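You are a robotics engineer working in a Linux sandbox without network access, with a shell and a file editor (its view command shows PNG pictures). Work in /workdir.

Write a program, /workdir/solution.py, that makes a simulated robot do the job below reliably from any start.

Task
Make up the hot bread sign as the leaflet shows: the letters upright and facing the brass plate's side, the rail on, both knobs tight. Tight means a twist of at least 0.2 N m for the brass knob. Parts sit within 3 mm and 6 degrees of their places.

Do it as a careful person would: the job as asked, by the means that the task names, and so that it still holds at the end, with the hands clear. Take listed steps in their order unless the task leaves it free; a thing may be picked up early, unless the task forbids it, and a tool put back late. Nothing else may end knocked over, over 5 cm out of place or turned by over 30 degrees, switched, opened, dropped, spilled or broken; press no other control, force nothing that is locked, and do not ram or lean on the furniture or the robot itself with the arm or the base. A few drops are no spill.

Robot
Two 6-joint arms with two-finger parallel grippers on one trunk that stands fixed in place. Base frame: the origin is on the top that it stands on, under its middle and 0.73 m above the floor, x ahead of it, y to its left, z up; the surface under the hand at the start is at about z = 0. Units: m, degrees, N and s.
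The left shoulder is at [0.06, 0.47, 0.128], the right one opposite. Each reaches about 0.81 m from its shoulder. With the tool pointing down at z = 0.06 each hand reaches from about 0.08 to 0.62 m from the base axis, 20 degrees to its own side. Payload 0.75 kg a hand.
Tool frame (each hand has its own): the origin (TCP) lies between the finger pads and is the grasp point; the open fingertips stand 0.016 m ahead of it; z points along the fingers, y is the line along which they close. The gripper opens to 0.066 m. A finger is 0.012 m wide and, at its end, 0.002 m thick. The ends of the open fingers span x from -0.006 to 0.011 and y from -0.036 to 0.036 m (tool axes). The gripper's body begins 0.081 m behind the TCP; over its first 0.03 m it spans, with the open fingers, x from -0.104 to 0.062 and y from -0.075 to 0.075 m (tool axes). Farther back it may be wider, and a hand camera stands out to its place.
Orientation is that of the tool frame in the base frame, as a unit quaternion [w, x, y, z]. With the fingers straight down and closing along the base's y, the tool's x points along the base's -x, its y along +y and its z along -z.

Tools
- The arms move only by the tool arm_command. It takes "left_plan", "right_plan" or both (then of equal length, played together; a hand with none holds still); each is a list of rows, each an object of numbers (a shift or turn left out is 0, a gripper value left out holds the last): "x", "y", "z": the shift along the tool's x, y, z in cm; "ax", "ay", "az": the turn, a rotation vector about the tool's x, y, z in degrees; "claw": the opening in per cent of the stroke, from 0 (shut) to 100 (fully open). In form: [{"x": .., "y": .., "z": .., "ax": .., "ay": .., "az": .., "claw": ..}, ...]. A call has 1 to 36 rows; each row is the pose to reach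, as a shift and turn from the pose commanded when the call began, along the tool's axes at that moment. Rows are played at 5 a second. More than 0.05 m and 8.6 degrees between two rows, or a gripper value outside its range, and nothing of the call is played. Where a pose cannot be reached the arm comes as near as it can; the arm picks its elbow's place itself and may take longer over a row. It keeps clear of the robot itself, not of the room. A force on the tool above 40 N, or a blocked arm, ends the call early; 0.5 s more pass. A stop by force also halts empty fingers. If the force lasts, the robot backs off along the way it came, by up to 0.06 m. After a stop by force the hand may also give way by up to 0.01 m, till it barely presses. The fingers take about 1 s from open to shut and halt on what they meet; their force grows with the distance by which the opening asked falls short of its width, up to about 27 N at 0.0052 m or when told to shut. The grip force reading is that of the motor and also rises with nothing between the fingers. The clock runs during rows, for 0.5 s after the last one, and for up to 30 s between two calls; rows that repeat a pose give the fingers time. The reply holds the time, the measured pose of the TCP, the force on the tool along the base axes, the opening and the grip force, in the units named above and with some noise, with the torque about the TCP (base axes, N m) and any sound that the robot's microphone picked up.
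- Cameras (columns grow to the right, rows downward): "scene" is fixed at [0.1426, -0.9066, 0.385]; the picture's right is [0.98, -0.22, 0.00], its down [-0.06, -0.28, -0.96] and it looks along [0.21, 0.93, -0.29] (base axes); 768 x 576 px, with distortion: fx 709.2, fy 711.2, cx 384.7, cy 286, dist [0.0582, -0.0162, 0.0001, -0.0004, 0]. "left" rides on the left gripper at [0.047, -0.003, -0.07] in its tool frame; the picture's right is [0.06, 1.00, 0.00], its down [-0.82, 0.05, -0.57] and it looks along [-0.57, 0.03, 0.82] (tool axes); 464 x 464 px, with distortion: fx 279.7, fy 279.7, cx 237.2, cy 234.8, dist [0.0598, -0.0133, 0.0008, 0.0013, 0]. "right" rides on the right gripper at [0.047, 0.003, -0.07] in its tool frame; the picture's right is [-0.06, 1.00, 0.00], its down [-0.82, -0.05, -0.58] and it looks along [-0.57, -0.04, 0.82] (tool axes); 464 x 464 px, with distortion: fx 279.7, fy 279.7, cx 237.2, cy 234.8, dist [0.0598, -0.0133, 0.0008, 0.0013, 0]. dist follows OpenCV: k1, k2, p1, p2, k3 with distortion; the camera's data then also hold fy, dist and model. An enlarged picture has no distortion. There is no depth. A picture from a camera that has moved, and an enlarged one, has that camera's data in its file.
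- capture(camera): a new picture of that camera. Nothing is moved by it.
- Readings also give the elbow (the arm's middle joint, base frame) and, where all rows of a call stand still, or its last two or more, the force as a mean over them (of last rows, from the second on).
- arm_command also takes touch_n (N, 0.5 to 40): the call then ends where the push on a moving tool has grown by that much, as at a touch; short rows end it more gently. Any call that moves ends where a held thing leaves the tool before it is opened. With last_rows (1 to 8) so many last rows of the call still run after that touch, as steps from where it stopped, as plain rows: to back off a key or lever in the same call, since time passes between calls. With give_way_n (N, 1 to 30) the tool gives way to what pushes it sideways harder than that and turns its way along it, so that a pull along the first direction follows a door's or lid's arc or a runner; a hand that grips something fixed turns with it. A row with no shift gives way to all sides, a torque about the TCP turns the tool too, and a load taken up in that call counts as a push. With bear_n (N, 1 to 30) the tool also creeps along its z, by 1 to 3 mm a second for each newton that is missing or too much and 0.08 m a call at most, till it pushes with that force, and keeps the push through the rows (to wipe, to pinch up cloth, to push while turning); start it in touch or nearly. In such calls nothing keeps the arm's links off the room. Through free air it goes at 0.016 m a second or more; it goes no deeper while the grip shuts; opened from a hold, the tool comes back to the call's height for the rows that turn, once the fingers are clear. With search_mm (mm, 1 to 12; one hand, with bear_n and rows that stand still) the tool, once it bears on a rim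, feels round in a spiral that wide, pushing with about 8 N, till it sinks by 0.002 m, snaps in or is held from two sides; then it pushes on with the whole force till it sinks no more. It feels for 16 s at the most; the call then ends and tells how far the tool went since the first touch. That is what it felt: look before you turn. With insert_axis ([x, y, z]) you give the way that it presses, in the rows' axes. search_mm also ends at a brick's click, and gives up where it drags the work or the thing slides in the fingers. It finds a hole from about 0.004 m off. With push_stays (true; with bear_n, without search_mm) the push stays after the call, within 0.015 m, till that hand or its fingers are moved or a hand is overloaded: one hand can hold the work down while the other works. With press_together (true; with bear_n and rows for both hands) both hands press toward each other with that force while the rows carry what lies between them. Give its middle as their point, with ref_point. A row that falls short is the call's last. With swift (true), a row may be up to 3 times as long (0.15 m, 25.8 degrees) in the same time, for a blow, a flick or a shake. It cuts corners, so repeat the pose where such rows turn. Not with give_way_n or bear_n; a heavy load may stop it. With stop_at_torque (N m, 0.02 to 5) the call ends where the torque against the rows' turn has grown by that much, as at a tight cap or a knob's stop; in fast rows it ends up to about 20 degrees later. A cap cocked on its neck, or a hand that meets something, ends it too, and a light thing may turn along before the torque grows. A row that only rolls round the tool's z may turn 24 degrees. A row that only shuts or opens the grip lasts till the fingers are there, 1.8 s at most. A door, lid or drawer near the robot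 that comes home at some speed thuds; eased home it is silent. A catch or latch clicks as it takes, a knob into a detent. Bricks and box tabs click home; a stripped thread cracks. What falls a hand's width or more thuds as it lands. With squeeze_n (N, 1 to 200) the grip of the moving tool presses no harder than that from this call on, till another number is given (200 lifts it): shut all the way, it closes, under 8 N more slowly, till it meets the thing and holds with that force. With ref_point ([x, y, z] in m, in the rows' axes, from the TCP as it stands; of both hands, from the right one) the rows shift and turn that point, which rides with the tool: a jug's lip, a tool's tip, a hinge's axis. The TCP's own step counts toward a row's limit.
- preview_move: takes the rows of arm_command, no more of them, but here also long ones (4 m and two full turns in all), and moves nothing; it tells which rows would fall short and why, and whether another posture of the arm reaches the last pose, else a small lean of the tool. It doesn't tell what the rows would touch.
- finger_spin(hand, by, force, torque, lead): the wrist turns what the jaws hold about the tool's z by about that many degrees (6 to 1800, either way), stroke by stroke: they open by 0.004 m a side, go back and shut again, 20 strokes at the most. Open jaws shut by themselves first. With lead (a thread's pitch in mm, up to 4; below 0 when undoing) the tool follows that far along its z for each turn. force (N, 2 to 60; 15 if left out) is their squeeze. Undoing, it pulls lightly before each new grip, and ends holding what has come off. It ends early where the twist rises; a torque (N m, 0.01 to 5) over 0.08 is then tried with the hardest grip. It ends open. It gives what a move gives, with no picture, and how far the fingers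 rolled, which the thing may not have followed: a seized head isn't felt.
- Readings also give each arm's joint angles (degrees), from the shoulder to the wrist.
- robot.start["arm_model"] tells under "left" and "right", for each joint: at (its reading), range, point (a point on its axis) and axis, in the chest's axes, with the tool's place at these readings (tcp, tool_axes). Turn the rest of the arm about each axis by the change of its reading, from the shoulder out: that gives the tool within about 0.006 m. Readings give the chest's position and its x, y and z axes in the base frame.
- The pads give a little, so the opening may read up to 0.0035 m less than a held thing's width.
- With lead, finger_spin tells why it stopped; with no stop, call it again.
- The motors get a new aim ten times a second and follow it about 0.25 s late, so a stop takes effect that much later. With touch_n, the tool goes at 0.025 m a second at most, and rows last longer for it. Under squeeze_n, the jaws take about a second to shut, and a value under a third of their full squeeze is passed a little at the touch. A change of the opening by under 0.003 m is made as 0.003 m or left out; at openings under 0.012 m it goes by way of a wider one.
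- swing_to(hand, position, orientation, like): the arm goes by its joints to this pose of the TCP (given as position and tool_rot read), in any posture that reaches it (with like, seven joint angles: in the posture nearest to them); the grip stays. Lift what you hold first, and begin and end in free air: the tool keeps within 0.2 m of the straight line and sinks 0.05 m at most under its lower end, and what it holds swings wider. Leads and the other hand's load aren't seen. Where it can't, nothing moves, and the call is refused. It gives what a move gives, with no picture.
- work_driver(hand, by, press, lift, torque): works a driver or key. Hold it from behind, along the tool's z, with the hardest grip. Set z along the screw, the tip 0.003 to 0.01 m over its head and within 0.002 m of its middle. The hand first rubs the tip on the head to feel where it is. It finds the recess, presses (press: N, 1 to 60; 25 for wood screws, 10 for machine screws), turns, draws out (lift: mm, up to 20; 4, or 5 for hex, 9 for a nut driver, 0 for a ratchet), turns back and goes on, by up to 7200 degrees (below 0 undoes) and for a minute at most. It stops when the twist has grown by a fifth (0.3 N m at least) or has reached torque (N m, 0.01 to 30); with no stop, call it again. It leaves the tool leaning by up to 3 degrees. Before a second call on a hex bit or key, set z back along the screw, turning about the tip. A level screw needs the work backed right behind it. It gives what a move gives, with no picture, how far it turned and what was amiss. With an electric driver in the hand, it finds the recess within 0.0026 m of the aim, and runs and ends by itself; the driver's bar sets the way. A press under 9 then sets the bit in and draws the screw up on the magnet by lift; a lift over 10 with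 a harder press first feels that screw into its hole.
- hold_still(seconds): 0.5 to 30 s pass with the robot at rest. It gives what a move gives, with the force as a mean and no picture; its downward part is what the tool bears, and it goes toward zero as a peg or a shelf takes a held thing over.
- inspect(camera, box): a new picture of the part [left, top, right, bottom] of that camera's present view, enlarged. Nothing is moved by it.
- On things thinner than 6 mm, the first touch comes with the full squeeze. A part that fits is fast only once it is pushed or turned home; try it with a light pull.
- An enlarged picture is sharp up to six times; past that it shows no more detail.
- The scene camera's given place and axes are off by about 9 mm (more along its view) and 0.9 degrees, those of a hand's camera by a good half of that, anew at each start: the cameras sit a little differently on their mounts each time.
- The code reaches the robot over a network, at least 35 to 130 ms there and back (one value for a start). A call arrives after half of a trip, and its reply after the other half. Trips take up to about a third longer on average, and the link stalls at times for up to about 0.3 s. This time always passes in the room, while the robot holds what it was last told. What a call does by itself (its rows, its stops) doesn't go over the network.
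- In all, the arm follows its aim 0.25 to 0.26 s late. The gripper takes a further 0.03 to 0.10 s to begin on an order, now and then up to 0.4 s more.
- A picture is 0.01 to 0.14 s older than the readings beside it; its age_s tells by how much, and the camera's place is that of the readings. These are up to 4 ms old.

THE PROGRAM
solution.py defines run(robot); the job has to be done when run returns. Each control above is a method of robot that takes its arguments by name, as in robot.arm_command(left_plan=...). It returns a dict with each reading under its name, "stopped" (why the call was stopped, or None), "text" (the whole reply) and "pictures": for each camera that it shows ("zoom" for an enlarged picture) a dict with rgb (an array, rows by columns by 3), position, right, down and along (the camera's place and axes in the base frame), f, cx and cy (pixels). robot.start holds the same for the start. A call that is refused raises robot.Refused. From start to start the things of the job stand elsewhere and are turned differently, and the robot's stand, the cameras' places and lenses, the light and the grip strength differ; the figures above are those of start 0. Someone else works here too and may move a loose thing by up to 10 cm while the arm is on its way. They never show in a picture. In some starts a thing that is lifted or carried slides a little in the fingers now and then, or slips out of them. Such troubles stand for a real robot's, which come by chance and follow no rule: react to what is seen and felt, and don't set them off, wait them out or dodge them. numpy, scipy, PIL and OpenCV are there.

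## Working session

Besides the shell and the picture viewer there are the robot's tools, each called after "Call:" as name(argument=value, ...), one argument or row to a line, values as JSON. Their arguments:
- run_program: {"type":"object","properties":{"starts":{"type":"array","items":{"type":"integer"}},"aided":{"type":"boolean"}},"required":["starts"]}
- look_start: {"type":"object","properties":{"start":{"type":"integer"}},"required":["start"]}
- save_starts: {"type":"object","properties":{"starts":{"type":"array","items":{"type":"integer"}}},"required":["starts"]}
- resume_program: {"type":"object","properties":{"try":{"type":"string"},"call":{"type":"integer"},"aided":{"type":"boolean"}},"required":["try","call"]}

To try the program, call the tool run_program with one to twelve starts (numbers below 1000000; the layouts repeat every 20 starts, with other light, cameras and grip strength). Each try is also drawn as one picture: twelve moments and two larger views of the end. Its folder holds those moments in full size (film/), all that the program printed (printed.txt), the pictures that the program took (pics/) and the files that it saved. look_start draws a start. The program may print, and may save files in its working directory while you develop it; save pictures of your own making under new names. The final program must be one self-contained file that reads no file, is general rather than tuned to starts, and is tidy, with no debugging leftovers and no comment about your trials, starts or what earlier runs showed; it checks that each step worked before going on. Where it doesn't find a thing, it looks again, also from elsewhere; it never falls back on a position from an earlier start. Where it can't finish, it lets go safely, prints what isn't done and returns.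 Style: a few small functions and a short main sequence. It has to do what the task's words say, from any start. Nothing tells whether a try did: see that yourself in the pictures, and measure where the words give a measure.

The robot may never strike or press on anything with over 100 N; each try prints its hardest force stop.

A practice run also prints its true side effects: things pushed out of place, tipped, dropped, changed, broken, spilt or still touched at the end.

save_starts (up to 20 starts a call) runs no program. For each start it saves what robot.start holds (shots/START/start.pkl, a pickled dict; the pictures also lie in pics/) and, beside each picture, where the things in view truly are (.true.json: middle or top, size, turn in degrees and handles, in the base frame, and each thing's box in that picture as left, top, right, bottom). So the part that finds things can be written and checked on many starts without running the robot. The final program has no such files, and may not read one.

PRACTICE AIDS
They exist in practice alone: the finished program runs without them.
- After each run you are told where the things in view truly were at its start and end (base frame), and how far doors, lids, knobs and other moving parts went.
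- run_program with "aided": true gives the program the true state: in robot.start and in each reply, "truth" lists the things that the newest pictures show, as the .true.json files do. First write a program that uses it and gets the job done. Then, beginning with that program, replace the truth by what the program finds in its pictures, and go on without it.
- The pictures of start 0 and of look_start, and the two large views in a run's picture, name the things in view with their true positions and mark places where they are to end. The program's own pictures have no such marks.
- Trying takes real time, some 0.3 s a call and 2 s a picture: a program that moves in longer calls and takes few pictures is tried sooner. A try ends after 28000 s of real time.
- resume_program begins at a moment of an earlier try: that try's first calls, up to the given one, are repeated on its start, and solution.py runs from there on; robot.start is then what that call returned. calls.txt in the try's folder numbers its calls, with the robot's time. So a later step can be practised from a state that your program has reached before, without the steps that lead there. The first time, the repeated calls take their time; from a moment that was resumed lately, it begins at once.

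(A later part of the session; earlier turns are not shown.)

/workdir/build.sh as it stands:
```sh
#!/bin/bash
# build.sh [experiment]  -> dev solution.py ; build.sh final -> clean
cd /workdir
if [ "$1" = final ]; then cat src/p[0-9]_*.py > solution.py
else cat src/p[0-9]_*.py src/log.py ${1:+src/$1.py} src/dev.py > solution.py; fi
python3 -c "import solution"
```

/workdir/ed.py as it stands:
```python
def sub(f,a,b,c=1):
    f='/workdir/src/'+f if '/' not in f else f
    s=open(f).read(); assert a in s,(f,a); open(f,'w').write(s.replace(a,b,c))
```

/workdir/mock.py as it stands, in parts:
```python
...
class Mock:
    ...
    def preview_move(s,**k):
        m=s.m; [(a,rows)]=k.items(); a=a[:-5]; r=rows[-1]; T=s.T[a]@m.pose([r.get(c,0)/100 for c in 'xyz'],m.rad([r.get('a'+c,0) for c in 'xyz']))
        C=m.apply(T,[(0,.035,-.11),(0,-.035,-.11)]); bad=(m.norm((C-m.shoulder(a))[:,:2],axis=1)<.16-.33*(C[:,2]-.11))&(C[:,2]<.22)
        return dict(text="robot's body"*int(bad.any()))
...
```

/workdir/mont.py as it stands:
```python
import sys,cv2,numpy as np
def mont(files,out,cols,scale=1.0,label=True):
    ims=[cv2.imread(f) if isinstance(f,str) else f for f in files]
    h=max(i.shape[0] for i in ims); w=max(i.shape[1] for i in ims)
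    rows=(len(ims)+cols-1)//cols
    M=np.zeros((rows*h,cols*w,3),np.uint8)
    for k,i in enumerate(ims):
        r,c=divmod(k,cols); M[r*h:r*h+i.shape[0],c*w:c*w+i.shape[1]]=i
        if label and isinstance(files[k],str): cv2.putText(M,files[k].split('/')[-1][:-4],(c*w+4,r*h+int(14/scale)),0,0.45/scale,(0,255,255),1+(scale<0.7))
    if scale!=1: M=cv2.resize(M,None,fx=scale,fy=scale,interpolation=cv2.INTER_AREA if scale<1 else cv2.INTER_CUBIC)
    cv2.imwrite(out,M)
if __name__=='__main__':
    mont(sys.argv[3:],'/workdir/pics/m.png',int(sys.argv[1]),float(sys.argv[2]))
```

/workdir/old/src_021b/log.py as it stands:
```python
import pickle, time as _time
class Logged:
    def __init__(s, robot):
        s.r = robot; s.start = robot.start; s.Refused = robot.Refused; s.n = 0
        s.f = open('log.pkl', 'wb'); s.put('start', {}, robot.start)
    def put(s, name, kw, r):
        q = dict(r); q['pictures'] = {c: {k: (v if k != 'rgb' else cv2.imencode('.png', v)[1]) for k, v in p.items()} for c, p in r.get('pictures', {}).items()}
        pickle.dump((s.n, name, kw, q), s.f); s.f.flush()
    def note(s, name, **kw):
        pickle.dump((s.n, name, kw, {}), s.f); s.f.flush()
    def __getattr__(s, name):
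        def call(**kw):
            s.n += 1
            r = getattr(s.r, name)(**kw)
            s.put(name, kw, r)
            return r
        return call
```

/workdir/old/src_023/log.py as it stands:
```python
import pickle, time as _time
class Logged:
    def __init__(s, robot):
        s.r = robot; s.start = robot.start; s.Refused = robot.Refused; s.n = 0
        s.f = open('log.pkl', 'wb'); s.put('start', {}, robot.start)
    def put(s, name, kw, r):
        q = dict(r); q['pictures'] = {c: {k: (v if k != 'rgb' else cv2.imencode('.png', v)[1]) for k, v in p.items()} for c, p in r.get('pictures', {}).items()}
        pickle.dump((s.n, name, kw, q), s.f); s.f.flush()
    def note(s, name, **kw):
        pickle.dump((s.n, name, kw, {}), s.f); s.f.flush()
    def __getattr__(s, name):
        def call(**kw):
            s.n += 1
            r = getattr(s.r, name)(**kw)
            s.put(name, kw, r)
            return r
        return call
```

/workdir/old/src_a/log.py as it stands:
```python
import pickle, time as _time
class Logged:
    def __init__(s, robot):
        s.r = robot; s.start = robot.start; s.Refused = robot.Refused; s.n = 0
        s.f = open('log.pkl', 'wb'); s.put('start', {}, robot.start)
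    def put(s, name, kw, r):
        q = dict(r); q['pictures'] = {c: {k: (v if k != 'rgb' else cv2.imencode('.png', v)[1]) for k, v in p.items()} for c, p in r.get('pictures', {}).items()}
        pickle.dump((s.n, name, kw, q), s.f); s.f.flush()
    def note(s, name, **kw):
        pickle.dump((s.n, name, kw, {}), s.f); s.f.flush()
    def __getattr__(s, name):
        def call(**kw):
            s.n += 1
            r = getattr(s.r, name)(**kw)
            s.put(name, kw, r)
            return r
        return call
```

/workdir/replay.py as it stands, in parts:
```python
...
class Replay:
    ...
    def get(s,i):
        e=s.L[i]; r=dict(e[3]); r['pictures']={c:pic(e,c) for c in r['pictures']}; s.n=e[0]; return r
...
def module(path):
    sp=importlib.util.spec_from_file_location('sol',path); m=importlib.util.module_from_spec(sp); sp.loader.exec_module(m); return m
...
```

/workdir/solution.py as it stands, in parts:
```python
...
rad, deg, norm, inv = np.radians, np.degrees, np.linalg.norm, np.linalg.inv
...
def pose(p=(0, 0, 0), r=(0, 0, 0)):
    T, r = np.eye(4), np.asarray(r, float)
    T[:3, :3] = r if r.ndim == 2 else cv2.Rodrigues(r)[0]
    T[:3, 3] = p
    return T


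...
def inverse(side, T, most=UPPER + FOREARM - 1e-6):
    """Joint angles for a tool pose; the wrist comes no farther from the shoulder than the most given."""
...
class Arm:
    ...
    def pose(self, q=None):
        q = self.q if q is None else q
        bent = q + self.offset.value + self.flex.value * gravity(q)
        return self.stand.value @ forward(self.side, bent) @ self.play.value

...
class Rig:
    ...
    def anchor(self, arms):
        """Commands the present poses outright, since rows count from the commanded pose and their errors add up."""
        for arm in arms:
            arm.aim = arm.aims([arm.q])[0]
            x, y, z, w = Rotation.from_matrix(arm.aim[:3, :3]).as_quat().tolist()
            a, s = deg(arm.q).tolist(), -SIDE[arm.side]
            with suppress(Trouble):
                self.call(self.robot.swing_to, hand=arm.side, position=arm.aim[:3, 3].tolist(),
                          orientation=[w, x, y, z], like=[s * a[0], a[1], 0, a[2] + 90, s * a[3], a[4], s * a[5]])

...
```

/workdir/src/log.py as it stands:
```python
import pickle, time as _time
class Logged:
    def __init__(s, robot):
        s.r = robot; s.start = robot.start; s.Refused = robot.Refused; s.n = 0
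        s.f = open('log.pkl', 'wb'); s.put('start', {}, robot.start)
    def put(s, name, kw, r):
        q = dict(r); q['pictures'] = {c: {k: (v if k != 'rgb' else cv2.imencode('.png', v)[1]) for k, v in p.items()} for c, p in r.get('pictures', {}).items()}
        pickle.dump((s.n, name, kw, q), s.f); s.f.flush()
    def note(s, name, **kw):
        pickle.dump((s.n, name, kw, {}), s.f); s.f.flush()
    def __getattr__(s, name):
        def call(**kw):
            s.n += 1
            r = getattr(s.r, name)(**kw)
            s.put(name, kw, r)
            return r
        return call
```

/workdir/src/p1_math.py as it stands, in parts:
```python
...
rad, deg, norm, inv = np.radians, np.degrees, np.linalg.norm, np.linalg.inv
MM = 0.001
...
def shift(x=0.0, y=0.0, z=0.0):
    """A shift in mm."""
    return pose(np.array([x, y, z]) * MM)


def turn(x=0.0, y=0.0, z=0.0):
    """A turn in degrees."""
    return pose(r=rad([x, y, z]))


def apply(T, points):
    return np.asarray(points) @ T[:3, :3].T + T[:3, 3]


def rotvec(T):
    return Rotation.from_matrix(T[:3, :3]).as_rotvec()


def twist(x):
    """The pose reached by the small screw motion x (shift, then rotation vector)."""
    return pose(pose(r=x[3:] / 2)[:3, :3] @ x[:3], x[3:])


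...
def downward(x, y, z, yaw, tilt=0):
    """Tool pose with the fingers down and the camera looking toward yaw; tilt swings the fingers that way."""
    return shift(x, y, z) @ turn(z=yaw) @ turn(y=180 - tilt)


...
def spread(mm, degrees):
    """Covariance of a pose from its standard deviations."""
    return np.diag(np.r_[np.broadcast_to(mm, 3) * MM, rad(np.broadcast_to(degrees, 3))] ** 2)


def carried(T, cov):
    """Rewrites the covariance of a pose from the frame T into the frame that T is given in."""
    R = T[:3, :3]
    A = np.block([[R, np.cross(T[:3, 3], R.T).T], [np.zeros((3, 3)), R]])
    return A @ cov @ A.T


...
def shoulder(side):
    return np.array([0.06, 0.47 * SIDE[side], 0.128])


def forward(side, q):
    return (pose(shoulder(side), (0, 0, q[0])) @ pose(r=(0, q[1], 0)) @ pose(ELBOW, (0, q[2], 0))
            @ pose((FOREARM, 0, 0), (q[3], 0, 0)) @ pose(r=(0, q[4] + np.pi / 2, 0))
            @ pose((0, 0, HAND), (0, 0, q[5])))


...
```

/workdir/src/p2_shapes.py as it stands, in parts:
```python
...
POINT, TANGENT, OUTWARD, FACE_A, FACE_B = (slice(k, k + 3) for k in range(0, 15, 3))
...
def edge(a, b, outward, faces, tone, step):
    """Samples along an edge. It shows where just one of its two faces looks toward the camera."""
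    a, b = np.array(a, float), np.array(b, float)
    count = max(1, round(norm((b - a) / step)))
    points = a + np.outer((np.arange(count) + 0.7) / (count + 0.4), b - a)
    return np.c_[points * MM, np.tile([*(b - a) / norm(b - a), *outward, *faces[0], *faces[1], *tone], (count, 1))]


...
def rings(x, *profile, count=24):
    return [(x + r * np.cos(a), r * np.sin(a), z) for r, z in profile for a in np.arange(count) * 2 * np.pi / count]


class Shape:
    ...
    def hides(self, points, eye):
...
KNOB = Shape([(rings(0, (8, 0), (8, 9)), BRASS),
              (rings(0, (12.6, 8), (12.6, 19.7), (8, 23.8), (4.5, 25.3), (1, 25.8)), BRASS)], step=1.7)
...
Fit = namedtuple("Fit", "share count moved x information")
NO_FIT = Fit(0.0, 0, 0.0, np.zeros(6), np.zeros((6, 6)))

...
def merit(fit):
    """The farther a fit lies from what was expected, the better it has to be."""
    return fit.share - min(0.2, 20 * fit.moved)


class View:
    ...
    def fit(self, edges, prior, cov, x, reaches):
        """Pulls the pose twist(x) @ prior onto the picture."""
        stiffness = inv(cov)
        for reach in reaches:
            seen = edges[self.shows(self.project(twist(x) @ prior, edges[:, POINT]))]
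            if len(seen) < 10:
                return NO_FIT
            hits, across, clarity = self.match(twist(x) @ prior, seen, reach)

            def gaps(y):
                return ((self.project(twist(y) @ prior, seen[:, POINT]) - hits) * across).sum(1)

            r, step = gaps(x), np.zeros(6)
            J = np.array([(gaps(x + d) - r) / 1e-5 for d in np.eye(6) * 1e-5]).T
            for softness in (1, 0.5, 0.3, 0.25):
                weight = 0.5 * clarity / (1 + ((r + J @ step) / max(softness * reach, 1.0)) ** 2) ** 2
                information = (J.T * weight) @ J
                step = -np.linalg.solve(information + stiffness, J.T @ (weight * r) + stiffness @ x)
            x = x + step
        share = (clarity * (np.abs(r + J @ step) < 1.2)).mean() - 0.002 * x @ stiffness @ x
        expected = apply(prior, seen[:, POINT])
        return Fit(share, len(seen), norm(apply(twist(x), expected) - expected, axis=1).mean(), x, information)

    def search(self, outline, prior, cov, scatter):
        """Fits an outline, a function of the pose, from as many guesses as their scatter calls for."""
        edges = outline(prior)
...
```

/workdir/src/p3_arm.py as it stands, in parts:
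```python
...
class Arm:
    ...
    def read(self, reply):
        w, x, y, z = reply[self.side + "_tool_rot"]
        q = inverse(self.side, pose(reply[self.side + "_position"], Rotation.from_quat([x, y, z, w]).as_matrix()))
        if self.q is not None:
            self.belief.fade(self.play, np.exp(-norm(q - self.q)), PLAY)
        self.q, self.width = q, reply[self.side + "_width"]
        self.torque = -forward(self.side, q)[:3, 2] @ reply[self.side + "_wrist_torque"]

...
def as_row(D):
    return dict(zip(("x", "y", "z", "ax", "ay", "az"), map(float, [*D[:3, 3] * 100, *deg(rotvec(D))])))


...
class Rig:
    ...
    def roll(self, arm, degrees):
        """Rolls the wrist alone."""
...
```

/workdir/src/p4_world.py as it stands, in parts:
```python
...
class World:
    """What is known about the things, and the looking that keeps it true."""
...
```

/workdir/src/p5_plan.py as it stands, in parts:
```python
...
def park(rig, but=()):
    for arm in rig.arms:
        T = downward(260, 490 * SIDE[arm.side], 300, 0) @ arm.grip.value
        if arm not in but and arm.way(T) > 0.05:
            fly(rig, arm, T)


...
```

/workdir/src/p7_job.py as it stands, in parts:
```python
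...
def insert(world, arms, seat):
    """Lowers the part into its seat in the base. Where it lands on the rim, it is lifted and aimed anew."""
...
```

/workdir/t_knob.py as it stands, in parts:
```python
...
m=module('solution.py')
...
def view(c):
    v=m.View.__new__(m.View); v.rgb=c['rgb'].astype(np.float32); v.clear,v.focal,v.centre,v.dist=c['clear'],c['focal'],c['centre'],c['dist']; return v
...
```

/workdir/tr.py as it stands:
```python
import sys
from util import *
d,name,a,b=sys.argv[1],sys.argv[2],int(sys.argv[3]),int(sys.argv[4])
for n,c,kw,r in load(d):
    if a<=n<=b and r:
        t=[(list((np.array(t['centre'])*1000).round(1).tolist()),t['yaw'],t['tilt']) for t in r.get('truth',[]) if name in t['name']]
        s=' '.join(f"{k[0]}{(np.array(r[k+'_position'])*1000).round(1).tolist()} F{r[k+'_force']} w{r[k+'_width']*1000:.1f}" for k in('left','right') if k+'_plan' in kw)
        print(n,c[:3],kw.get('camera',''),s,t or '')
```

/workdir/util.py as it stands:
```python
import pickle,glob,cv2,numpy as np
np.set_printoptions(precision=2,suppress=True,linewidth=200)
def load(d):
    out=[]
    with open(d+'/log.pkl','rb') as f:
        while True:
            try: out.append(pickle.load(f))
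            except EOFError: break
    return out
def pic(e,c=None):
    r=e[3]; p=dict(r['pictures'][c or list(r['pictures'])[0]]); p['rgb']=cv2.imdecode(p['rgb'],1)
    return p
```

View /workdir/pics/m.png

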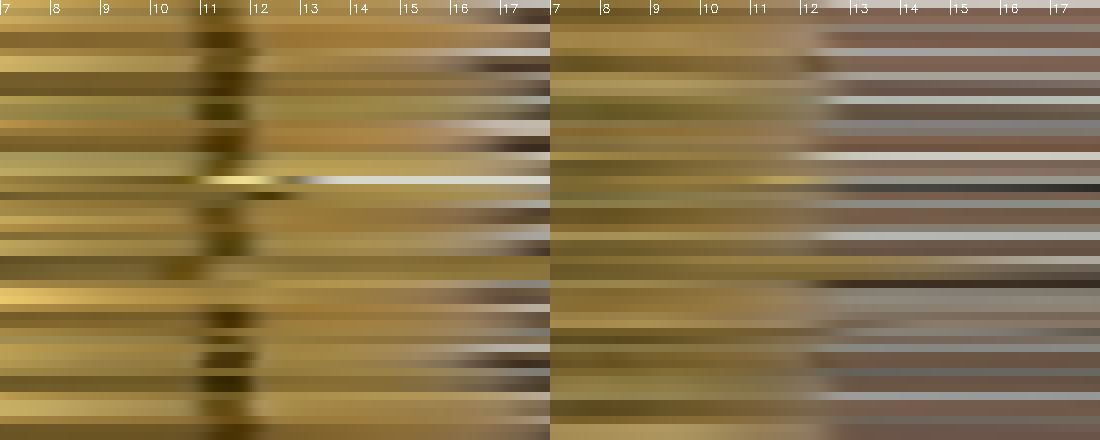

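```bash
cd /workdir && export OMP_NUM_THREADS=1 OPENBLAS_NUM_THREADS=1; python - <<'E'
from ed import sub
sub('p2_shapes.py','''        share = (clarity * (np.abs(r + J @ step) < 1.2)).mean() - 0.002 * x @ stiffness @ x
        expected = apply(prior, seen[:, POINT])
''','''        expected = apply(prior, seen[:, POINT])
        found = clarity * (np.abs(r + J @ step) < np.maximum(1.2, ROUGH * self.focal[0] / expected[:, 2]))
        crosswise = np.abs(seen[:, TANGENT][:, 0]) < 0.7
        share = min(found.mean(), found[crosswise].mean() + 0.25 if crosswise.sum() > 9 else 1) - 0.002 * x @ stiffness @ x
''')
sub('p2_shapes.py','''NO_FIT =''','''ROUGH = 0.6 * MM
NO_FIT =''')
E
./build.sh; cat > /tmp/k2.py <<'E'
import sys; sys.path.insert(0,'/workdir')
from t_knob import *
def outline(tone):
    def f(T):
        E=m.KNOB.edges.copy(); E[:,m.TONE]=tone; eye=m.inv(T)[:3,3]
        a,b=(((eye-E[:,m.POINT])*E[:,k]).sum(1)>0 for k in(m.FACE_A,m.FACE_B)); E=E[a!=b]; return E[~m.KNOB.hides(E[:,:3],eye)]
    return f
G=[c for c in C if c['truth'] and c['truth']['tilt']<3 and m.norm(c['truth']['centre']-m.apply(c['pose'],(0,0,.013)))<.03 and c['d']!='115']
def test(a):
    tone,m.ROUGH=a; out=f"{tone} {m.ROUGH}"
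    for kind in 'HST':
        P=[];A=[];X=[]
        for c in [c for c in G if c['kind']==kind][::1+(kind=='S')]:
            v=view(c); f=v.search(outline(tone),c['T'],c['cov'],c['cov']); P.append(m.merit(f)); X.append(f.moved*1000)
            T=c['T']@m.turn(z=c['n']*77)@m.shift(0,35,0); cov=c['cov']+m.carried(T,m.PUSHED)*.1
            if kind!='H' and c['n']%3==0: A.append(m.merit(v.search(outline(tone),T,cov,cov)))
        out+=f"\n   {kind} present {np.percentile(P,[0,5,15,50])} absent {np.percentile(A or [0],[50,85,100])} moved {np.percentile(X,[50,90,100])}"
    return out
if __name__=='__main__':
    import multiprocessing as mp
    B=(-.2,-.9,1.1)
    for r in mp.Pool(2).imap(test,[(B*2,0),(B*2,.0006),(B+(-.3,-.5,-.2),0),(B+(-.3,-.5,-.2),.0006),((-.3,-1.35,1.65,-.3,-.5,-.2),.0006),((-.3,-1.35,1.8,0,-1,0),.0006)]): print(r)
E
time python /tmp/k2.py
```

```text
(-0.2, -0.9, 1.1, -0.2, -0.9, 1.1) 0
   H present [0.24 0.32 0.55 0.77] absent [0. 0. 0.] moved [0.29 0.83 1.82]
   S present [0.42 0.51 0.57 0.72] absent [-0.    0.01  0.05] moved [1.   2.74 4.09]
   T present [0.66 0.72 0.76 0.9 ] absent [0.   0.4  0.51] moved [1.   1.55 3.11]
(-0.2, -0.9, 1.1, -0.2, -0.9, 1.1) 0.0006
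   H present [0.37 0.44 0.71 0.84] absent [0. 0. 0.] moved [0.29 0.84 1.82]
   S present [0.43 0.6  0.68 0.8 ] absent [-0.    0.01  0.07] moved [1.01 2.75 4.09]
   T present [0.73 0.74 0.8  0.93] absent [0.   0.4  0.51] moved [1.01 1.55 3.11]
(-0.2, -0.9, 1.1, -0.3, -0.5, -0.2) 0
   H present [0.37 0.6  0.69 0.77] absent [0. 0. 0.] moved [0.45 1.31 1.82]
   S present [0.44 0.55 0.6  0.73] absent [0.06 0.15 0.26] moved [1.15 2.5  4.02]
   T present [0.7  0.74 0.79 0.9 ] absent [-0.01  0.08  0.57] moved [1.02 1.84 3.66]
(-0.2, -0.9, 1.1, -0.3, -0.5, -0.2) 0.0006
   H present [0.66 0.72 0.82 0.91] absent [0. 0. 0.] moved [0.45 1.3  1.82]
   S present [0.58 0.66 0.73 0.86] absent [0.1  0.17 0.26] moved [1.15 2.5  4.02]
   T present [0.74 0.77 0.83 0.92] absent [-0.01  0.08  0.57] moved [1.02 1.84 3.66]
(-0.3, -1.35, 1.65, -0.3, -0.5, -0.2) 0.0006
   H present [0.7  0.81 0.87 0.95] absent [0. 0. 0.] moved [0.45 1.27 1.82]
   S present [0.65 0.72 0.8  0.9 ] absent [0.11 0.21 0.28] moved [1.08 2.55 3.95]
   T present [0.71 0.77 0.82 0.93] absent [-0.01  0.35  0.5 ] moved [1.03 1.55 3.55]
(-0.3, -1.35, 1.8, 0, -1, 0) 0.0006
   H present [0.73 0.84 0.87 0.96] absent [0. 0. 0.] moved [0.44 1.2  2.34]
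   S present [0.73 0.8  0.85 0.92] absent [0.1  0.24 0.32] moved [1.04 2.37 3.96]
   T present [0.72 0.77 0.8  0.95] absent [-0.    0.36  0.52] moved [1.01 1.59 3.51]
real	0m44.279s
user	1m25.795s
sys	0m0.289s
```

```bash
cd /workdir && export OMP_NUM_THREADS=1 OPENBLAS_NUM_THREADS=1; cat > /tmp/k3.py <<'E'
import sys; sys.path.insert(0,'/workdir')
from t_knob import *
def ring(step):
    P=np.array(m.rings(0,(12.05,20.1)))
    return np.vstack([m.edge(a,b,(a+b)*(1,1,0)/24,((a+b)*(1,1,-.1),(0,0,0)),m.DARK,step) for a,b in zip(P,np.roll(P,1,0))])
def outline(tone,step):
    E0=m.KNOB.edges.copy(); E0[:,m.TONE]=tone
    if step: E0=np.vstack([E0,ring(step)])
    def f(T):
        E=E0; eye=m.inv(T)[:3,3]
        a,b=(((eye-E[:,m.POINT])*E[:,k]).sum(1)>0 for k in(m.FACE_A,m.FACE_B)); E=E[a!=b]; return E[~m.KNOB.hides(E[:,:3],eye)]
    return f
G=[c for c in C if c['kind']=='H' and c['truth'] and m.norm(c['truth']['centre']-m.apply(c['pose'],(0,0,.013)))<.03]
G.sort(key=lambda c:(c['d'],c['n']))
groups=[]
for c in G:
    if groups and groups[-1][-1]['d']==c['d'] and c['n']-groups[-1][-1]['n']<14: groups[-1].append(c)
    else: groups.append([c])
def test(a):
    tone,step,sd=a; out=f"{a}"; X=[]; TT=[]; F=[]; U=[]
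    for g in groups:
        T0=g[0]['T']; eye=m.inv(T0)[:3,3]; T0=T0@m.turn(z=m.deg(np.arctan2(eye[1],eye[0]))); x0=None
        if not 20<m.deg(np.arctan2(m.norm(eye[:2]),eye[2]))<32: continue
        for c in g:
            cov=m.carried(T0@m.shift(z=14),m.spread((1.5,1,1.5),(1,sd,.1))); f=view(c).search(outline(tone,step),T0,cov,cov); D=m.inv(T0)@m.twist(f.x)@T0
            x=np.r_[D[:3,3]*1000,m.deg(m.rotvec(D))[1],f.share]; t=c['truth']['tilt']
            if t>30: U.append(round(float(f.share),2))
            elif x0 is None: x0=x*(1,1,1,0,0); F.append(x)
            elif t<=1: X.append(x-x0)
            else: TT.append((t,round(x[3]),round(float(f.share),2)))
    return out+f"\n first {np.mean(F,0)} {np.std(F,0)}\n later {np.mean(X,0)} {np.std(X,0)}\n {TT} {U}"
if __name__=='__main__':
    import multiprocessing as mp
    B=(-.2,-.9,1.1); N=(-.3,-1.35,1.8,0,-1,0)
    for r in mp.Pool(2).imap(test,[(B*2,0,1.5),(N,0,1.5),(N,1.7,1.5),(N,1.7,9),(N,1.1,9),(N[:3]*2,1.1,9)]): print(r)
E
time python /tmp/k3.py
```

```text
((-0.2, -0.9, 1.1, -0.2, -0.9, 1.1), 0, 1.5)
 first [-0.12 -0.   -0.07  0.01  0.9 ] [0.46 0.13 0.6  0.09 0.04]
 later [ 0.09  0.02 -0.32 -0.02  0.78] [0.27 0.12 0.93 0.08 0.08]
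 [(10, 0, 0.89), (14, 0, 0.94), (20, 0, 0.81), (3, 0, 0.72), (7, 0, 0.84), (6, 0, 0.87), (6, 0, 0.8), (9, 0, 0.92), (9, 0, 0.89)] [0.79, 0.66, 0.52, 0.61, 0.59, 0.39, 0.53, 0.6, 0.36, 0.6, 0.61, 0.64, 0.66, 0.69, 0.68, 0.67, 0.73, 0.7, 0.71, 0.74, 0.72, 0.71, 0.68, 0.73, 0.62, 0.56, 0.63, 0.68, 0.72]
((-0.3, -1.35, 1.8, 0, -1, 0), 0, 1.5)
 first [-0.   -0.02  0.09  0.03  0.98] [0.45 0.13 0.59 0.09 0.02]
 later [0.48 0.04 0.12 0.04 0.96] [0.17 0.14 0.99 0.13 0.05]
 [(10, 0, 1.0), (14, 0, 1.0), (20, 0, 0.82), (3, 0, 1.0), (7, 0, 0.91), (6, 0, 0.94), (6, 0, 0.94), (9, 0, 0.99), (9, 0, 1.0)] [0.77, 0.76, 0.77, 0.78, 0.75, 0.6, 0.72, 0.68, 0.46, 0.66, 0.82, 0.82, 0.84, 0.82, 0.73, 0.85, 0.87, 0.86, 0.92, 0.79, 0.86, 0.9, 0.72, 0.72, 0.72, 0.7, 0.84, 0.74, 0.79]
((-0.3, -1.35, 1.8, 0, -1, 0), 1.7, 1.5)
 first [-0.01 -0.02  0.12  0.21  0.97] [0.44 0.13 0.58 0.27 0.02]
 later [ 0.54  0.03  0.02 -0.61  0.96] [0.21 0.12 0.99 0.44 0.05]
 [(10, 0, 0.73), (14, 0, 0.76), (20, 0, 0.62), (3, -1, 1.0), (7, 0, 0.67), (6, -2, 0.71), (6, -2, 0.65), (9, -2, 0.78), (9, -2, 0.78)] [0.65, 0.7, 0.68, 0.72, 0.52, 0.49, 0.63, 0.59, 0.41, 0.61, 0.64, 0.7, 0.66, 0.73, 0.69, 0.74, 0.74, 0.75, 0.79, 0.73, 0.75, 0.75, 0.67, 0.55, 0.57, 0.56, 0.62, 0.57, 0.56]
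((-0.3, -1.35, 1.8, 0, -1, 0), 1.7, 9)
 first [-0.05 -0.02  0.09  0.3   0.97] [0.43 0.13 0.58 0.37 0.02]
 later [ 0.73  0.03  0.12 -0.92  0.96] [0.28 0.12 0.96 0.66 0.05]
 [(10, -11, 0.9), (14, -14, 0.89), (20, -20, 0.8), (3, -1, 1.0), (7, -8, 0.87), (6, -7, 0.95), (6, -7, 0.95), (9, -9, 0.97), (9, -9, 0.97)] [0.73, 0.69, 0.62, 0.67, 0.56, 0.6, 0.63, 0.64, 0.68, 0.67, 0.71, 0.76, 0.58, 0.69, 0.7, 0.73, 0.78, 0.76, 0.82, 0.74, 0.72, 0.78, 0.65, 0.57, 0.72, 0.66, 0.81, 0.73, 0.73]
((-0.3, -1.35, 1.8, 0, -1, 0), 1.1, 9)
 first [-0.04 -0.02  0.1   0.25  0.97] [0.43 0.13 0.58 0.37 0.03]
 later [ 0.72  0.03  0.11 -0.96  0.96] [0.28 0.12 0.97 0.66 0.05]
 [(10, -11, 0.88), (14, -14, 0.89), (20, -20, 0.81), (3, -1, 1.0), (7, -8, 0.89), (6, -7, 0.96), (6, -7, 0.96), (9, -9, 0.97), (9, -9, 0.96)] [0.67, 0.64, 0.6, 0.71, 0.54, 0.64, 0.66, 0.66, 0.64, 0.67, 0.69, 0.7, 0.67, 0.65, 0.68, 0.69, 0.72, 0.68, 0.77, 0.72, 0.72, 0.75, 0.67, 0.45, 0.7, 0.72, 0.76, 0.7, 0.6]
((-0.3, -1.35, 1.8, -0.3, -1.35, 1.8), 1.1, 9)
 first [-0.09 -0.01  0.06  0.33  0.97] [0.43 0.12 0.52 0.47 0.03]
 later [-0.43 -0.02 -0.74  0.86  0.91] [0.27 0.07 0.9  0.52 0.05]
 [(10, -11, 0.84), (14, -14, 0.86), (20, -20, 0.82), (3, 1, 0.8), (7, -7, 0.86), (6, -7, 0.94), (6, -6, 0.94), (9, -10, 0.94), (9, -10, 0.91)] [0.7, 0.51, 0.53, 0.6, 0.53, 0.63, 0.62, 0.64, 0.63, 0.66, 0.64, 0.65, 0.59, 0.66, 0.64, 0.71, 0.66, 0.69, 0.7, 0.67, 0.68, 0.63, 0.54, 0.55, 0.68, 0.54, 0.57, 0.65, 0.66]
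real	0m15.674s
user	0m29.128s
sys	0m0.277s
```

```bash
cd /workdir && export OMP_NUM_THREADS=1 OPENBLAS_NUM_THREADS=1; python - <<'E'
s=open('/tmp/k3.py').read()
s=s[:s.index("    for r in mp.Pool")]+"""    for r in mp.Pool(2).imap(test,[(t,1.7,2) for t in [B*2,B+(0,-.4,0),(-.3,-1.35,1.8,0,-.4,0),(-.3,-1.35,1.8,0,-.6,0),(0,-1,1.8,0,-1,0),(0,0,1.2,0,-1,0),(0,0,1.2,.5,-1.5,.5),(0,-.5,1.3,.8,-2,.8)]]): print(r)
"""
s=s.replace("\\n {TT} {U}","")
open('/tmp/k4.py','w').write(s)
E
python /tmp/k4.py
```

```text
((-0.2, -0.9, 1.1, -0.2, -0.9, 1.1), 1.7, 2)
 first [-0.15 -0.01 -0.03  0.36  0.92] [0.46 0.13 0.59 0.4  0.04]
 later [ 0.17  0.02 -0.3  -0.02  0.82] [0.25 0.09 0.9  0.36 0.06]
((-0.2, -0.9, 1.1, 0, -0.4, 0), 1.7, 2)
 first [-0.14 -0.01 -0.03  0.35  0.92] [0.46 0.13 0.59 0.4  0.03]
 later [ 0.68  0.03  0.1  -0.73  0.9 ] [0.26 0.12 0.93 0.42 0.06]
((-0.3, -1.35, 1.8, 0, -0.4, 0), 1.7, 2)
 first [-0.07 -0.01  0.07  0.29  0.97] [0.42 0.12 0.52 0.37 0.02]
 later [ 0.44  0.02 -0.15 -0.54  0.94] [0.35 0.11 0.82 0.57 0.05]
((-0.3, -1.35, 1.8, 0, -0.6, 0), 1.7, 2)
 first [-0.05 -0.01  0.08  0.27  0.97] [0.41 0.13 0.52 0.33 0.02]
 later [ 0.59  0.01  0.02 -0.71  0.95] [0.23 0.11 0.86 0.41 0.05]
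((0, -1, 1.8, 0, -1, 0), 1.7, 2)
 first [ 0.12 -0.03  0.25  0.05  0.98] [0.5  0.13 0.5  0.4  0.02]
 later [ 0.47  0.03  0.06 -0.61  0.96] [0.17 0.13 0.96 0.5  0.05]
((0, 0, 1.2, 0, -1, 0), 1.7, 2)
 first [ 0.24 -0.02  0.35 -0.1   0.97] [0.43 0.14 0.55 0.3  0.03]
 later [ 0.38  0.03  0.   -0.62  0.96] [0.19 0.12 0.95 0.45 0.05]
((0, 0, 1.2, 0.5, -1.5, 0.5), 1.7, 2)
 first [ 0.07 -0.03  0.2   0.12  0.97] [0.56 0.13 0.48 0.61 0.03]
 later [ 0.47  0.    0.07 -0.54  0.95] [0.29 0.13 0.91 0.52 0.05]
((0, -0.5, 1.3, 0.8, -2, 0.8), 1.7, 2)
 first [ 0.05 -0.03  0.19  0.15  0.97] [0.55 0.13 0.45 0.61 0.03]
 later [ 0.47  0.03  0.08 -0.5   0.95] [0.28 0.13 0.89 0.51 0.05]
```

```bash
cd /workdir && export OMP_NUM_THREADS=1 OPENBLAS_NUM_THREADS=1; cat > home.py <<'E'
import sys,re
from replay import *
m=module('solution.py'); H={}
num=lambda s:[float(x) for x in s.split()]
P=lambda a,b:m.pose(np.array(num(a))/1000,m.Rotation.from_euler('xyz',num(b),True).as_matrix())
for d in sorted(glob.glob(f'runs/{sys.argv[1]}_*')):
    cur=None
    for l in open(d+'/dev.txt'):
        w=l.split()
        if w[1]=='ROUTE': cur=(w[2],P(*re.search(r"': '\[(.*?)\] \[(.*?)\]",l).groups())) if 'stops 0' in l else None
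        if w[1]=='TROUBLE': cur=None
        if w[1]=='let' and cur:
            T=P(*re.search(r"at \[(.*?)\] \[(.*?)\]",l).groups()); x=T[0,3]*1000
            x0=min({'knob':[-192,192],'rail':[0],'tile':m.SLOT_X}[cur[0]],key=lambda a:abs(a-x)); e=np.array([x-x0,T[1,3]*1000,0])
            H.setdefault(cur[0],[]).append(np.r_[((T@cur[1])[:3,:3].T@e)[:2],T[2,3]*1000]); cur=None
for k,X in H.items(): print(k,len(X),np.mean(X,0),np.std(X,0),np.array(X)[:,0].round(1) if k=='knob' else '')
E
python home.py 023; python home.py 021
```

```text
tile 104 [ 0.02  0.28 16.4 ] [0.58 0.43 0.83] 
rail 11 [-0.04  0.37 69.9 ] [0.99 0.55 1.2 ] 
knob 21 [-0.25  0.04 90.77] [0.95 0.41 0.74] [-0.6 -0.  -0.4  0.   0.6 -2.4 -0.1  0.1 -0.8  0.2  1.6 -1.5  0.7 -0.6 -0.8 -0.7 -0.1 -1.4  1.9 -0.8 -0.2]
tile 99 [-0.08  0.15 16.23] [0.56 0.46 0.66] 
rail 8 [ 0.34  0.12 69.61] [0.52 0.36 0.51] 
knob 14 [-0.19 -0.24 90.61] [0.43 1.14 0.49] [-0.  -0.2 -0.6 -0.7 -0.6 -0.2  0.7 -0.6 -0.2  0.   0.7 -0.6 -0.2 -0.2]
```

```bash
cd /workdir && export OMP_NUM_THREADS=1 OPENBLAS_NUM_THREADS=1; grep -E "ROUTE knob|TROUBLE|FOUND" runs/023_start122/dev.txt | cut -c1-200; python fine.py runs/023_start122 right 400 411 | cut -c1-200; python - <<'E'
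from util import *
L=load('runs/023_start122')
for n,c,kw,r in L:
    if n in (398,399,400,403,407,408,409,448,487): print(n,c,r.get('right_joint angles'),r.get('right_position'),r.get('right_force'),[l for l in r['text'].split('\n') if not l.startswith(('left','right_','chest','t:'))])
E
grep -l "knob" runs/*_start{22,62,102,42}/dev.txt 2>/dev/null | xargs grep -E "ROUTE knob|TROUBLE" | cut -c1-220 | grep -v 023_ | head
```

```text
71 FOUND base [249.5 20. -0. ] [-0. 0. 73.1]
71 FOUND rail [412.7 67.8 18. ] [0. -0. 92.1]
71 FOUND rail rest [414.1 68.1 -0. ] [0. -0. 92.2]
71 FOUND leaflet [549.8 50.8 3.2] [-0.1 -0.3 -86.1]
71 FOUND letter rack [345.5 400. -0. ] [0. -0. -79.5]
71 FOUND letter rack [426.1 -334.9 0. ] [0. 0. -53.5]
71 FOUND knob [495.5 150.2 -0. ] [-0. 0. 2.9]
71 FOUND knob [182.7 -422.4 -0. ] [-0. -0. 0.7]
399 ROUTE knob from [181.5 -423. -0. ] [-0. -0. 0.7] stops 1 to [150. 0. 0.] [0. 0. 150.] {'right': '[1.5 2.6 20.3] [180. 25. 60.]'} 7.2
409 TROUBLE the arm fell short: None
439 ROUTE knob from [182.1 -423.3 -0. ] [-0. -0. 0.7] stops 1 to [150. 0. 0.] [0. 0. -120.] {'right': '[2.6 -1.5 20.3] [180. 25. -30.]'} 7.3
448 TROUBLE the arm fell short: None
478 ROUTE knob from [182.3 -423.4 -0. ] [-0. -0. 0.7] stops 1 to [150. 0. 0.] [0. 0. -120.] {'right': '[2.6 -1.5 20.3] [180. 25. -30.]'} 7.5
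487 TROUBLE the arm fell short: None
517 ROUTE knob from [182.6 -423.5 -0. ] [-0. -0. 0.8] stops 1 to [150. 0. 0.] [0. 0. -90.] {'right': '[1.5 -2.6 20.3] [-180. 25. -60.]'} 7.3
522 TROUBLE the arm fell short: None
552 ROUTE knob from [182.7 -423.6 -0.1] [-0. -0. 0.8] stops 1 to [150. 0. 0.] [0. 0. -120.] {'right': '[2.6 -1.5 20.3] [180. 25. -30.]'} 7.4
561 TROUBLE the arm fell short: None
605 TROUBLE the knob cannot be gripped where it lies
634 ROUTE knob from [182.9 -423.7 -0.1] [-0. -0. 0.8] stops 1 to [150. 0. 0.] [0. 0. -120.] {'right': '[2.6 -1.5 20.3] [180. 25. -30.]'} 7.1
643 TROUBLE the arm fell short: None
687 TROUBLE the knob cannot be gripped where it lies
687 TROUBLE too many setbacks
400 0 dcmd  dq [ 0.   -0.01 -0.03 -0.    0.04] cmd-q [ 0.06 -1.69 -0.91 -0.08  0.37]
401 0 dcmd  dq [ 0.   -0.01 -0.01 -0.    0.02] cmd-q [ 0.06 -1.68 -0.9  -0.08  0.35]
402 3 dcmd [ 0.08 -3.12 -9.63  0.08 12.5 ] dq [  0.09  -2.98 -10.1   -0.    13.08] cmd-q [ 0.05 -1.82 -0.43  0.01 -0.22]
403 26 dcmd [-26.15 -15.83  20.43  -8.69  20.58] dq [-25.84 -16.3   19.59  -8.49  20.15] cmd-q [-0.25 -1.36  0.41 -0.2   0.22]
405 10 dcmd [ -2.52  11.22  22.29  -1.32 -32.1 ] dq [ -2.77   9.34  22.52  -1.21 -31.33] cmd-q [-0.    0.53  0.17 -0.31 -0.56]
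407 5 dcmd [-1.4   3.87  4.8  -1.48 -8.81] dq [-0.24  0.4   0.64 -0.17 -1.06] cmd-q [-1.16  3.99  4.33 -1.62 -8.3 ]
408 0 dcmd  dq [ 0.    0.02  0.01 -0.   -0.03] cmd-q [-1.16  3.97  4.32 -1.62 -8.27]
409 1 dcmd [ 1.16 -4.52 -4.77  1.58  8.43] dq [0. 0. 0. 0. 0.] cmd-q [-0.   -0.55 -0.45 -0.04  0.16]
410 0 dcmd  dq [0. 0. 0. 0. 0.] cmd-q [-0.   -0.55 -0.45 -0.04  0.16]
411 4 dcmd [-0.  0.  0. -0.  0.] dq [0. 0. 0. 0. 0.] cmd-q [-0.   -0.55 -0.45 -0.04  0.16]
398 preview_move None None None ["right hand would fall short: row 6 (row 6: the arm would meet the robot's body; short by 0.084 m and 0.0 degrees; no clear posture reaches the last pose from here)"]
399 preview_move None None None ["right hand would fall short: row 6 (row 6: the arm would meet the robot's body; short by 0.084 m and 0.0 degrees; no clear posture reaches the last pose from here)"]
400 arm_command [66.1, -1.8, 0.0, 112.2, 0.0, 69.3, -7.5] [0.1947, -0.1661, 0.1253] [0.9, 1.4, -9.4] []
403 arm_command [40.3, -21.2, 0.0, 121.8, -8.4, 102.3, 158.8] [0.204, -0.3854, 0.1922] [9.5, 8.7, 1.8] ["right joints allow a turn about the tool's z of: [10.0, -330.0]"]
407 arm_command [37.3, -11.4, 0.0, 144.9, -9.8, 70.0, 162.1] [0.1898, -0.4114, 0.0461] [-0.5, 1.5, 8.6] ["right hand out of reach, approached as far as the arm can: row 1 (row 1: the arm would meet the robot's body; short by 0.003 m and 0.0 degrees)", "right joints allow a turn about the tool's z of: [10.0, 0.0]"]
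408 swing_to [37.3, -11.4, 0.0, 144.9, -9.8, 69.9, 162.1] [0.1898, -0.4114, 0.046] [-0.3, 1.8, 7.9] []
409 swing_to [37.3, -11.4, 0.0, 144.9, -9.8, 69.9, 162.1] [0.1898, -0.4114, 0.046] [2.4, 0.6, -5.3] []
448 swing_to [0.6, -11.6, 0.0, 147.3, 13.5, 68.1, -158.9] [0.1904, -0.4253, 0.04] [-3.7, -0.1, -2.3] []
487 swing_to [0.6, -11.2, 0.0, 147.1, 13.4, 67.6, -158.9] [0.192, -0.4257, 0.0387] [4.4, -1.8, -1.0] []
runs/018_start102/dev.txt:538 ROUTE knob from [185.7 -420.4 -0. ] [-0. -0. 0.5] stops 0 to [196.4 -163.1 90.7] [-0.1 0. 73.2] {'right': '[0. 0. 21.] [-180. 0. -150.]'} 0.2
runs/018_start102/dev.txt:545 TROUBLE the arm fell short: None
runs/018_start102/dev.txt:546 ROUTE knob from [185.8 -420.7 -0. ] [0. -0. 0.2] stops 0 to [196.4 -163.1 90.8] [-0.1 0. 73.2] {'right': '[0. 0. 21.] [-180. 0. -150.]'} 0.2
runs/018_start102/dev.txt:553 TROUBLE a call was refused: it found no way there; nothing moved
runs/018_start102/dev.txt:554 ROUTE knob from [186. -421. -0.] [0. -0. -0.7] stops 0 to [196.5 -163.1 90.8] [-0.1 0. 73.2] {'right': '[0. 0. 21.] [-180. 0. -150.]'} 0.1
runs/018_start102/dev.txt:562 TROUBLE the arm fell short: None
runs/018_start102/dev.txt:563 ROUTE knob from [186.2 -421.2 -0. ] [0. -0. -1.7] stops 0 to [196.5 -163. 90.8] [-0.1 0. 73.2] {'right': '[0. 0. 21.] [-180. 0. -150.]'} 0.1
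runs/018_start102/dev.txt:570 TROUBLE the arm fell short: None
runs/018_start102/dev.txt:571 ROUTE knob from [186.4 -421.2 -0.1] [0. -0. -2.4] stops 0 to [196.6 -163. 90.8] [-0.1 0. 73.2] {'right': '[0. 0. 21.] [-180. 0. -150.]'} 0.2
runs/018_start102/dev.txt:579 TROUBLE the arm fell short: None
```

View /workdir/runs/023_start122/f404.jpg

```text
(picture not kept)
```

```bash
cd /workdir && export OMP_NUM_THREADS=1 OPENBLAS_NUM_THREADS=1; cat > /tmp/pv.py <<'E'
import sys; sys.path.insert(0,'/workdir')
from replay import *
m=module('solution.py'); aim={}
P=lambda p,w:m.pose(p,m.Rotation.from_quat([*w[1:],w[0]]).as_matrix())
row=lambda x:m.pose([x.get(k,0)/100 for k in 'xyz'],m.rad([x.get('a'+k,0) for k in 'xyz']))
for n,c,kw,r in load(sys.argv[1]):
    for s in m.SIDE:
        if c=='swing_to' and kw['hand']==s: aim[s]=P(kw['position'],kw['orientation'])
        if s+'_plan' in kw:
            T=aim[s]@row(kw[s+'_plan'][-1])
            if c=='arm_command': aim[s]=T
            elif int(sys.argv[2])<=n<=int(sys.argv[3]): print(n,(T[:3,3]*1000).round(),m.deg(m.inverse(s,T)).round(),r['text'].replace('right hand would fall short','').replace('no clear posture reaches the last pose from here','NC').replace("the arm would meet the robot's body",'BODY')[:200])
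E
python /tmp/pv.py runs/023_start122 370 400; python tr.py runs/023_start122 knob 404 407
```

```text
382 [ 183. -424.   14.] [ 21. -28.  71.   0.  46.  19.] : row 6 (row 6: BODY; short by 0.055 m and 0.0 degrees; NC; it does with the tool turned by [0.0, 15.0, 0.0] degrees about the base axes)
383 [ 182. -422.   14.] [ 21. -27.  71.   0.  46. -10.] : row 6 (row 6: BODY; short by 0.064 m and 0.0 degrees; NC; it does with the tool turned by [-29.0, 7.0, 0.0] degrees about the base axes)
384 [ 181. -421.   14.] [ 22. -28.  71.   0.  46. -39.] : row 6 (row 6: BODY; short by 0.088 m and 0.0 degrees; NC)
385 [ 182. -425.   14.] [ 20. -28.  72.   0.  46.  49.] : row 6 (row 6: BODY; short by 0.087 m and 0.0 degrees; NC)
386 [ 182. -422.   14.] [ 21. -27.  71.   0.  46. -10.] : row 6 (row 6: BODY; short by 0.064 m and 0.0 degrees; NC; it does with the tool turned by [-29.0, 7.0, 0.0] degrees about the base axes)
387 [ 182. -425.   14.] [ 20. -28.  72.   0.  46.  49.] : row 6 (row 6: BODY; short by 0.087 m and 0.0 degrees; NC)
388 [ 181. -421.   14.] [ 22. -28.  71.   0.  46. -39.] : row 6 (row 6: BODY; short by 0.088 m and 0.0 degrees; NC)
389 [ 183. -424.   14.] [ 21. -28.  71.   0.  46.  19.] : row 6 (row 6: BODY; short by 0.055 m and 0.0 degrees; NC; it does with the tool turned by [0.0, 15.0, 0.0] degrees about the base axes)
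390 [ 181. -424.   17.] [   1.  -10.   61.   14.   61. -159.] : row 6 (row 6: BODY; short by 0.082 m and 0.0 degrees; NC; it does with the tool turned by [-7.0, 28.0, 9.0] degrees about the base axes)
391 [ 179. -423.   17.] [ 48. -13.  65. -20.  58. 150.] : row 6 (row 6: BODY; short by 0.086 m and 0.0 degrees; NC)
392 [ 181. -424.   17.] [  -9.  -15.   67.   23.   57. -146.] : row 6 (row 6: BODY; short by 0.087 m and 0.0 degrees; NC)
393 [ 180. -422.   17.] [ 37.  -8.  60. -11.  62. 163.] : row 5, 6 (row 5: joint 6 at its end (1 is at the shoulder); short by 0.007 m and 33.0 degrees; NC)
394 [ 182. -423.   17.] [13. -7. 58.  6. 63.  8.] : row 6 (row 6: BODY; short by 0.076 m and 0.0 degrees; another posture of the arm reaches the last pose)
395 [ 179. -422.   16.] [ 48. -13.  65. -20.  58. -30.] : row 6 (row 6: BODY; short by 0.085 m and 0.0 degrees; NC)
396 [ 182. -424.   17.] [ 1. -9. 61. 14. 61. 21.] : row 6 (row 6: BODY; short by 0.082 m and 0.0 degrees; NC)
397 [ 182. -422.   17.] [25. -6. 58. -3. 63. -4.] : row 6 (row 6: BODY; short by 0.079 m and 0.0 degrees; another posture of the arm reaches the last pose)
398 [ 181. -425.   17.] [-10. -15.  67.  23.  57.  34.] : row 6 (row 6: BODY; short by 0.084 m and 0.0 degrees; NC)
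399 [ 181. -422.   16.] [ 37.  -8.  60. -11.  62. -17.] : row 6 (row 6: BODY; short by 0.084 m and 0.0 degrees; NC)
404 cap right  [([497.0, 157.0, 13.0], 89.0, 0), ([185.0, -422.0, 13.0], 96.0, 0)]
405 arm  r[190.5, -409.7, 50.1] F[-0.3, 1.6, 7.0] w37.8 [([497.0, 157.0, 13.0], 89.0, 0), ([185.0, -422.0, 13.0], 96.0, 0)]
406 cap right  [([497.0, 157.0, 13.0], 89.0, 0), ([185.0, -422.0, 13.0], 96.0, 0)]
407 arm  r[189.8, -411.4, 46.1] F[-0.5, 1.5, 8.6] w37.8 [([497.0, 157.0, 13.0], 89.0, 0), ([185.0, -422.0, 13.0], 96.0, 0)]
```

```bash
cd /workdir && export OMP_NUM_THREADS=1 OPENBLAS_NUM_THREADS=1; cat > src/e16.py <<'E'


def run(robot):
    import re
    world = World(robot); rig = world.rig; arm = rig.arms[1]; park(rig)
    for az, spin in ((20, 0), (20, 15), (0, 0), (50, 0)):
        for tilt in (0, 15, 25, 35, 45):
            out = []
            for z in (15, 30, 45, 60, 80, 100, 130, 190):
                P = [pose(shoulder('right') * (1, 1, 0)) @ turn(z=az) @ downward(r, 0, z, spin, -tilt) for r in (300, 220, *range(200, 79, -5))]
                t = robot.preview_move(right_plan=[as_row(inv(arm.aim) @ T) for T in P])['text']
                k = re.search(r'short: row (\d+)', t); out.append((200 - 5 * (int(k[1]) - 4) if k else 0) * (1 if 'body' in t else -1))
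            print(az, spin, tilt, out)
    # two hands close together
    for name, g1, g2, roll in (('side', turn(x=90), 0, -45), ('below', turn(x=180), 0, -90)):
      for flip in (0, 180):
        T = shift(270, 0, 230) @ turn(x=roll)
        first = shift(z=14) @ g1 @ downward(0, 0, -5, 90 + flip) @ shift(-3.7, 0, -16)
        A = T @ first; s1 = 'left' if A[1, 2] < 0 else 'right'; s2 = 'right' if s1 == 'left' else 'left'
        B = [T @ downward(0, 0, 25 + d, 0) @ shift(-3.7) for d in (120, 120, 120, 120, 120, 60, 40, 30, 20, 15, 10, 5, 0, -5)]
        a1, a2 = (next(a for a in rig.arms if a.side == s) for s in (s1, s2))
        PA = [forward(s1, q) for q in np.linspace(a1.q, inverse(s1, A), 5)] + [A] * 9
        PB = [forward(s2, q) for q in np.linspace(a2.q, inverse(s2, B[0]), 5)] + B[5:]
        print(name, flip, s1, deg(inverse(s1, A)).round(), deg(inverse(s2, B[-1])).round(), robot.preview_move(**{s1 + '_plan': [as_row(inv(a1.aim) @ X) for X in PA], s2 + '_plan': [as_row(inv(a2.aim) @ X) for X in PB]})['text'])
E
./build.sh e16
```

```text
(no output)
```

Call:
run_program(
  starts=[122],
  aided=true,
)

```text
start 122: the program ran to its end; ended at 17 s after 170 calls; force stops 0; side effects: none; picture: runs/027_start122/film.png
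truly, at the start (base frame, m): sign base middle [0.25, 0.021, 0.048], turned 73.0 degrees; letter e tile middle [0.307, 0.442, 0.035], turned -79.0 degrees; letter q tile middle [0.316, 0.397, 0.035], turned -79.0 degrees; letter t tile middle [0.366, 0.453, 0.055], turned -79.0 degrees; letter n tile middle [0.375, 0.408, 0.055], turned -79.0 degrees; letter u tile middle [0.376, -0.314, 0.035], turned -53.0 degrees; letter p tile middle [0.403, -0.351, 0.035], turned -53.0 degrees; letter o tile middle [0.424, -0.279, 0.055], turned -53.0 degrees; letter e tile middle [0.451, -0.316, 0.055], turned -53.0 degrees; accented letter a tile middle [0.479, -0.353, 0.055], turned -53.0 degrees; sign rail middle [0.417, 0.07, 0.026], turned -88.0 degrees; brass knob middle [0.497, 0.157, 0.013], turned 89.0 degrees; brass knob middle [0.185, -0.422, 0.013], turned 96.0 degrees; letter block middle [0.346, 0.402, 0.018], turned -79.0 degrees; letter f tile middle [0.383, 0.363, 0.055], turned -79.0 degrees; letter r tile middle [0.431, -0.388, 0.035], turned -53.0 degrees
truly, at the end (base frame, m): sign base middle [0.25, 0.021, 0.048], turned 73.0 degrees; letter e tile middle [0.307, 0.442, 0.035], turned -79.0 degrees; letter q tile middle [0.316, 0.397, 0.035], turned -79.0 degrees; letter t tile middle [0.366, 0.453, 0.055], turned -79.0 degrees; letter n tile middle [0.375, 0.408, 0.055], turned -79.0 degrees; letter u tile middle [0.376, -0.314, 0.035], turned -53.0 degrees; letter p tile middle [0.403, -0.351, 0.035], turned -53.0 degrees; letter o tile middle [0.424, -0.279, 0.055], turned -53.0 degrees; letter e tile middle [0.451, -0.316, 0.055], turned -53.0 degrees; accented letter a tile middle [0.479, -0.353, 0.055], turned -53.0 degrees; sign rail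 middle [0.417, 0.07, 0.026], turned -88.0 degrees; brass knob middle [0.497, 0.157, 0.013], turned 89.0 degrees; brass knob middle [0.185, -0.422, 0.013], turned 96.0 degrees; letter f tile middle [0.383, 0.363, 0.055], turned -79.0 degrees; letter a tile middle [0.324, 0.351, 0.035], turned -79.0 degrees; letter block middle [0.346, 0.402, 0.018], turned -79.0 degrees
20 0 0 [140, 140, 130, 130, 125, 120, 0, 0]
20 0 15 [125, 125, 125, 125, 125, 115, 0, 0]
20 0 25 [120, 125, 130, 130, 130, 115, 0, 0]
20 0 35 [115, 125, 130, 130, 130, 110, 0, 0]
20 0 45 [115, 125, 130, 130, 130, 110, 0, 0]
20 15 0 [150, 150, 140, 140, 135, 130, 0, 0]
20 15 15 [135, 135, 135, 135, 135, 125, 0, 0]
20 15 25 [130, 135, 140, 140, 140, 125, 0, 0]
20 15 35 [125, 135, 140, 140, 140, 100, 0, 0]
20 15 45 [125, 135, 140, 140, 140, 100, 0, 0]
0 0 0 [155, 135, 130, 125, 125, 120, 0, 0]
0 0 15 [125, 125, 125, 125, 125, 120, 0, 0]
0 0 25 [120, 120, 125, 125, 125, 120, 0, 0]
0 0 35 [115, 120, 130, 130, 130, 120, 0, 0]
0 0 45 [110, 125, 130, 130, 130, 120, 0, 0]
50 0 0 [140, 140, 130, 125, 125, 120, 0, 0]
50 0 15 [125, 125, 125, 125, 125, 115, 0, 0]
50 0 25 [120, 125, 130, 130, 130, 115, 0, 0]
50 0 35 [115, 125, 130, 130, 130, 100, 0, 0]
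50 0 45 [115, 125, 130, 130, 130, 100, 0, 0]
side 0 right [ 58.   7.  -2.  30.  49. -45.] [-56.   4.   3. -32.  48. -41.] every row is in reach
side 180 right [ 57.   6.   0.  31.  48. 134.] [-56.   4.   3. -32.  48. -41.] every row is in reach
below 0 right [  52.    9.   28.  128.   51. -141.] [ -50.    7.   32. -126.   54.   51.] every row is in reach
below 180 right [ 52.  10.  29. 129.  52.  37.] [ -50.    7.   32. -126.   54.   51.] every row is in reach
```

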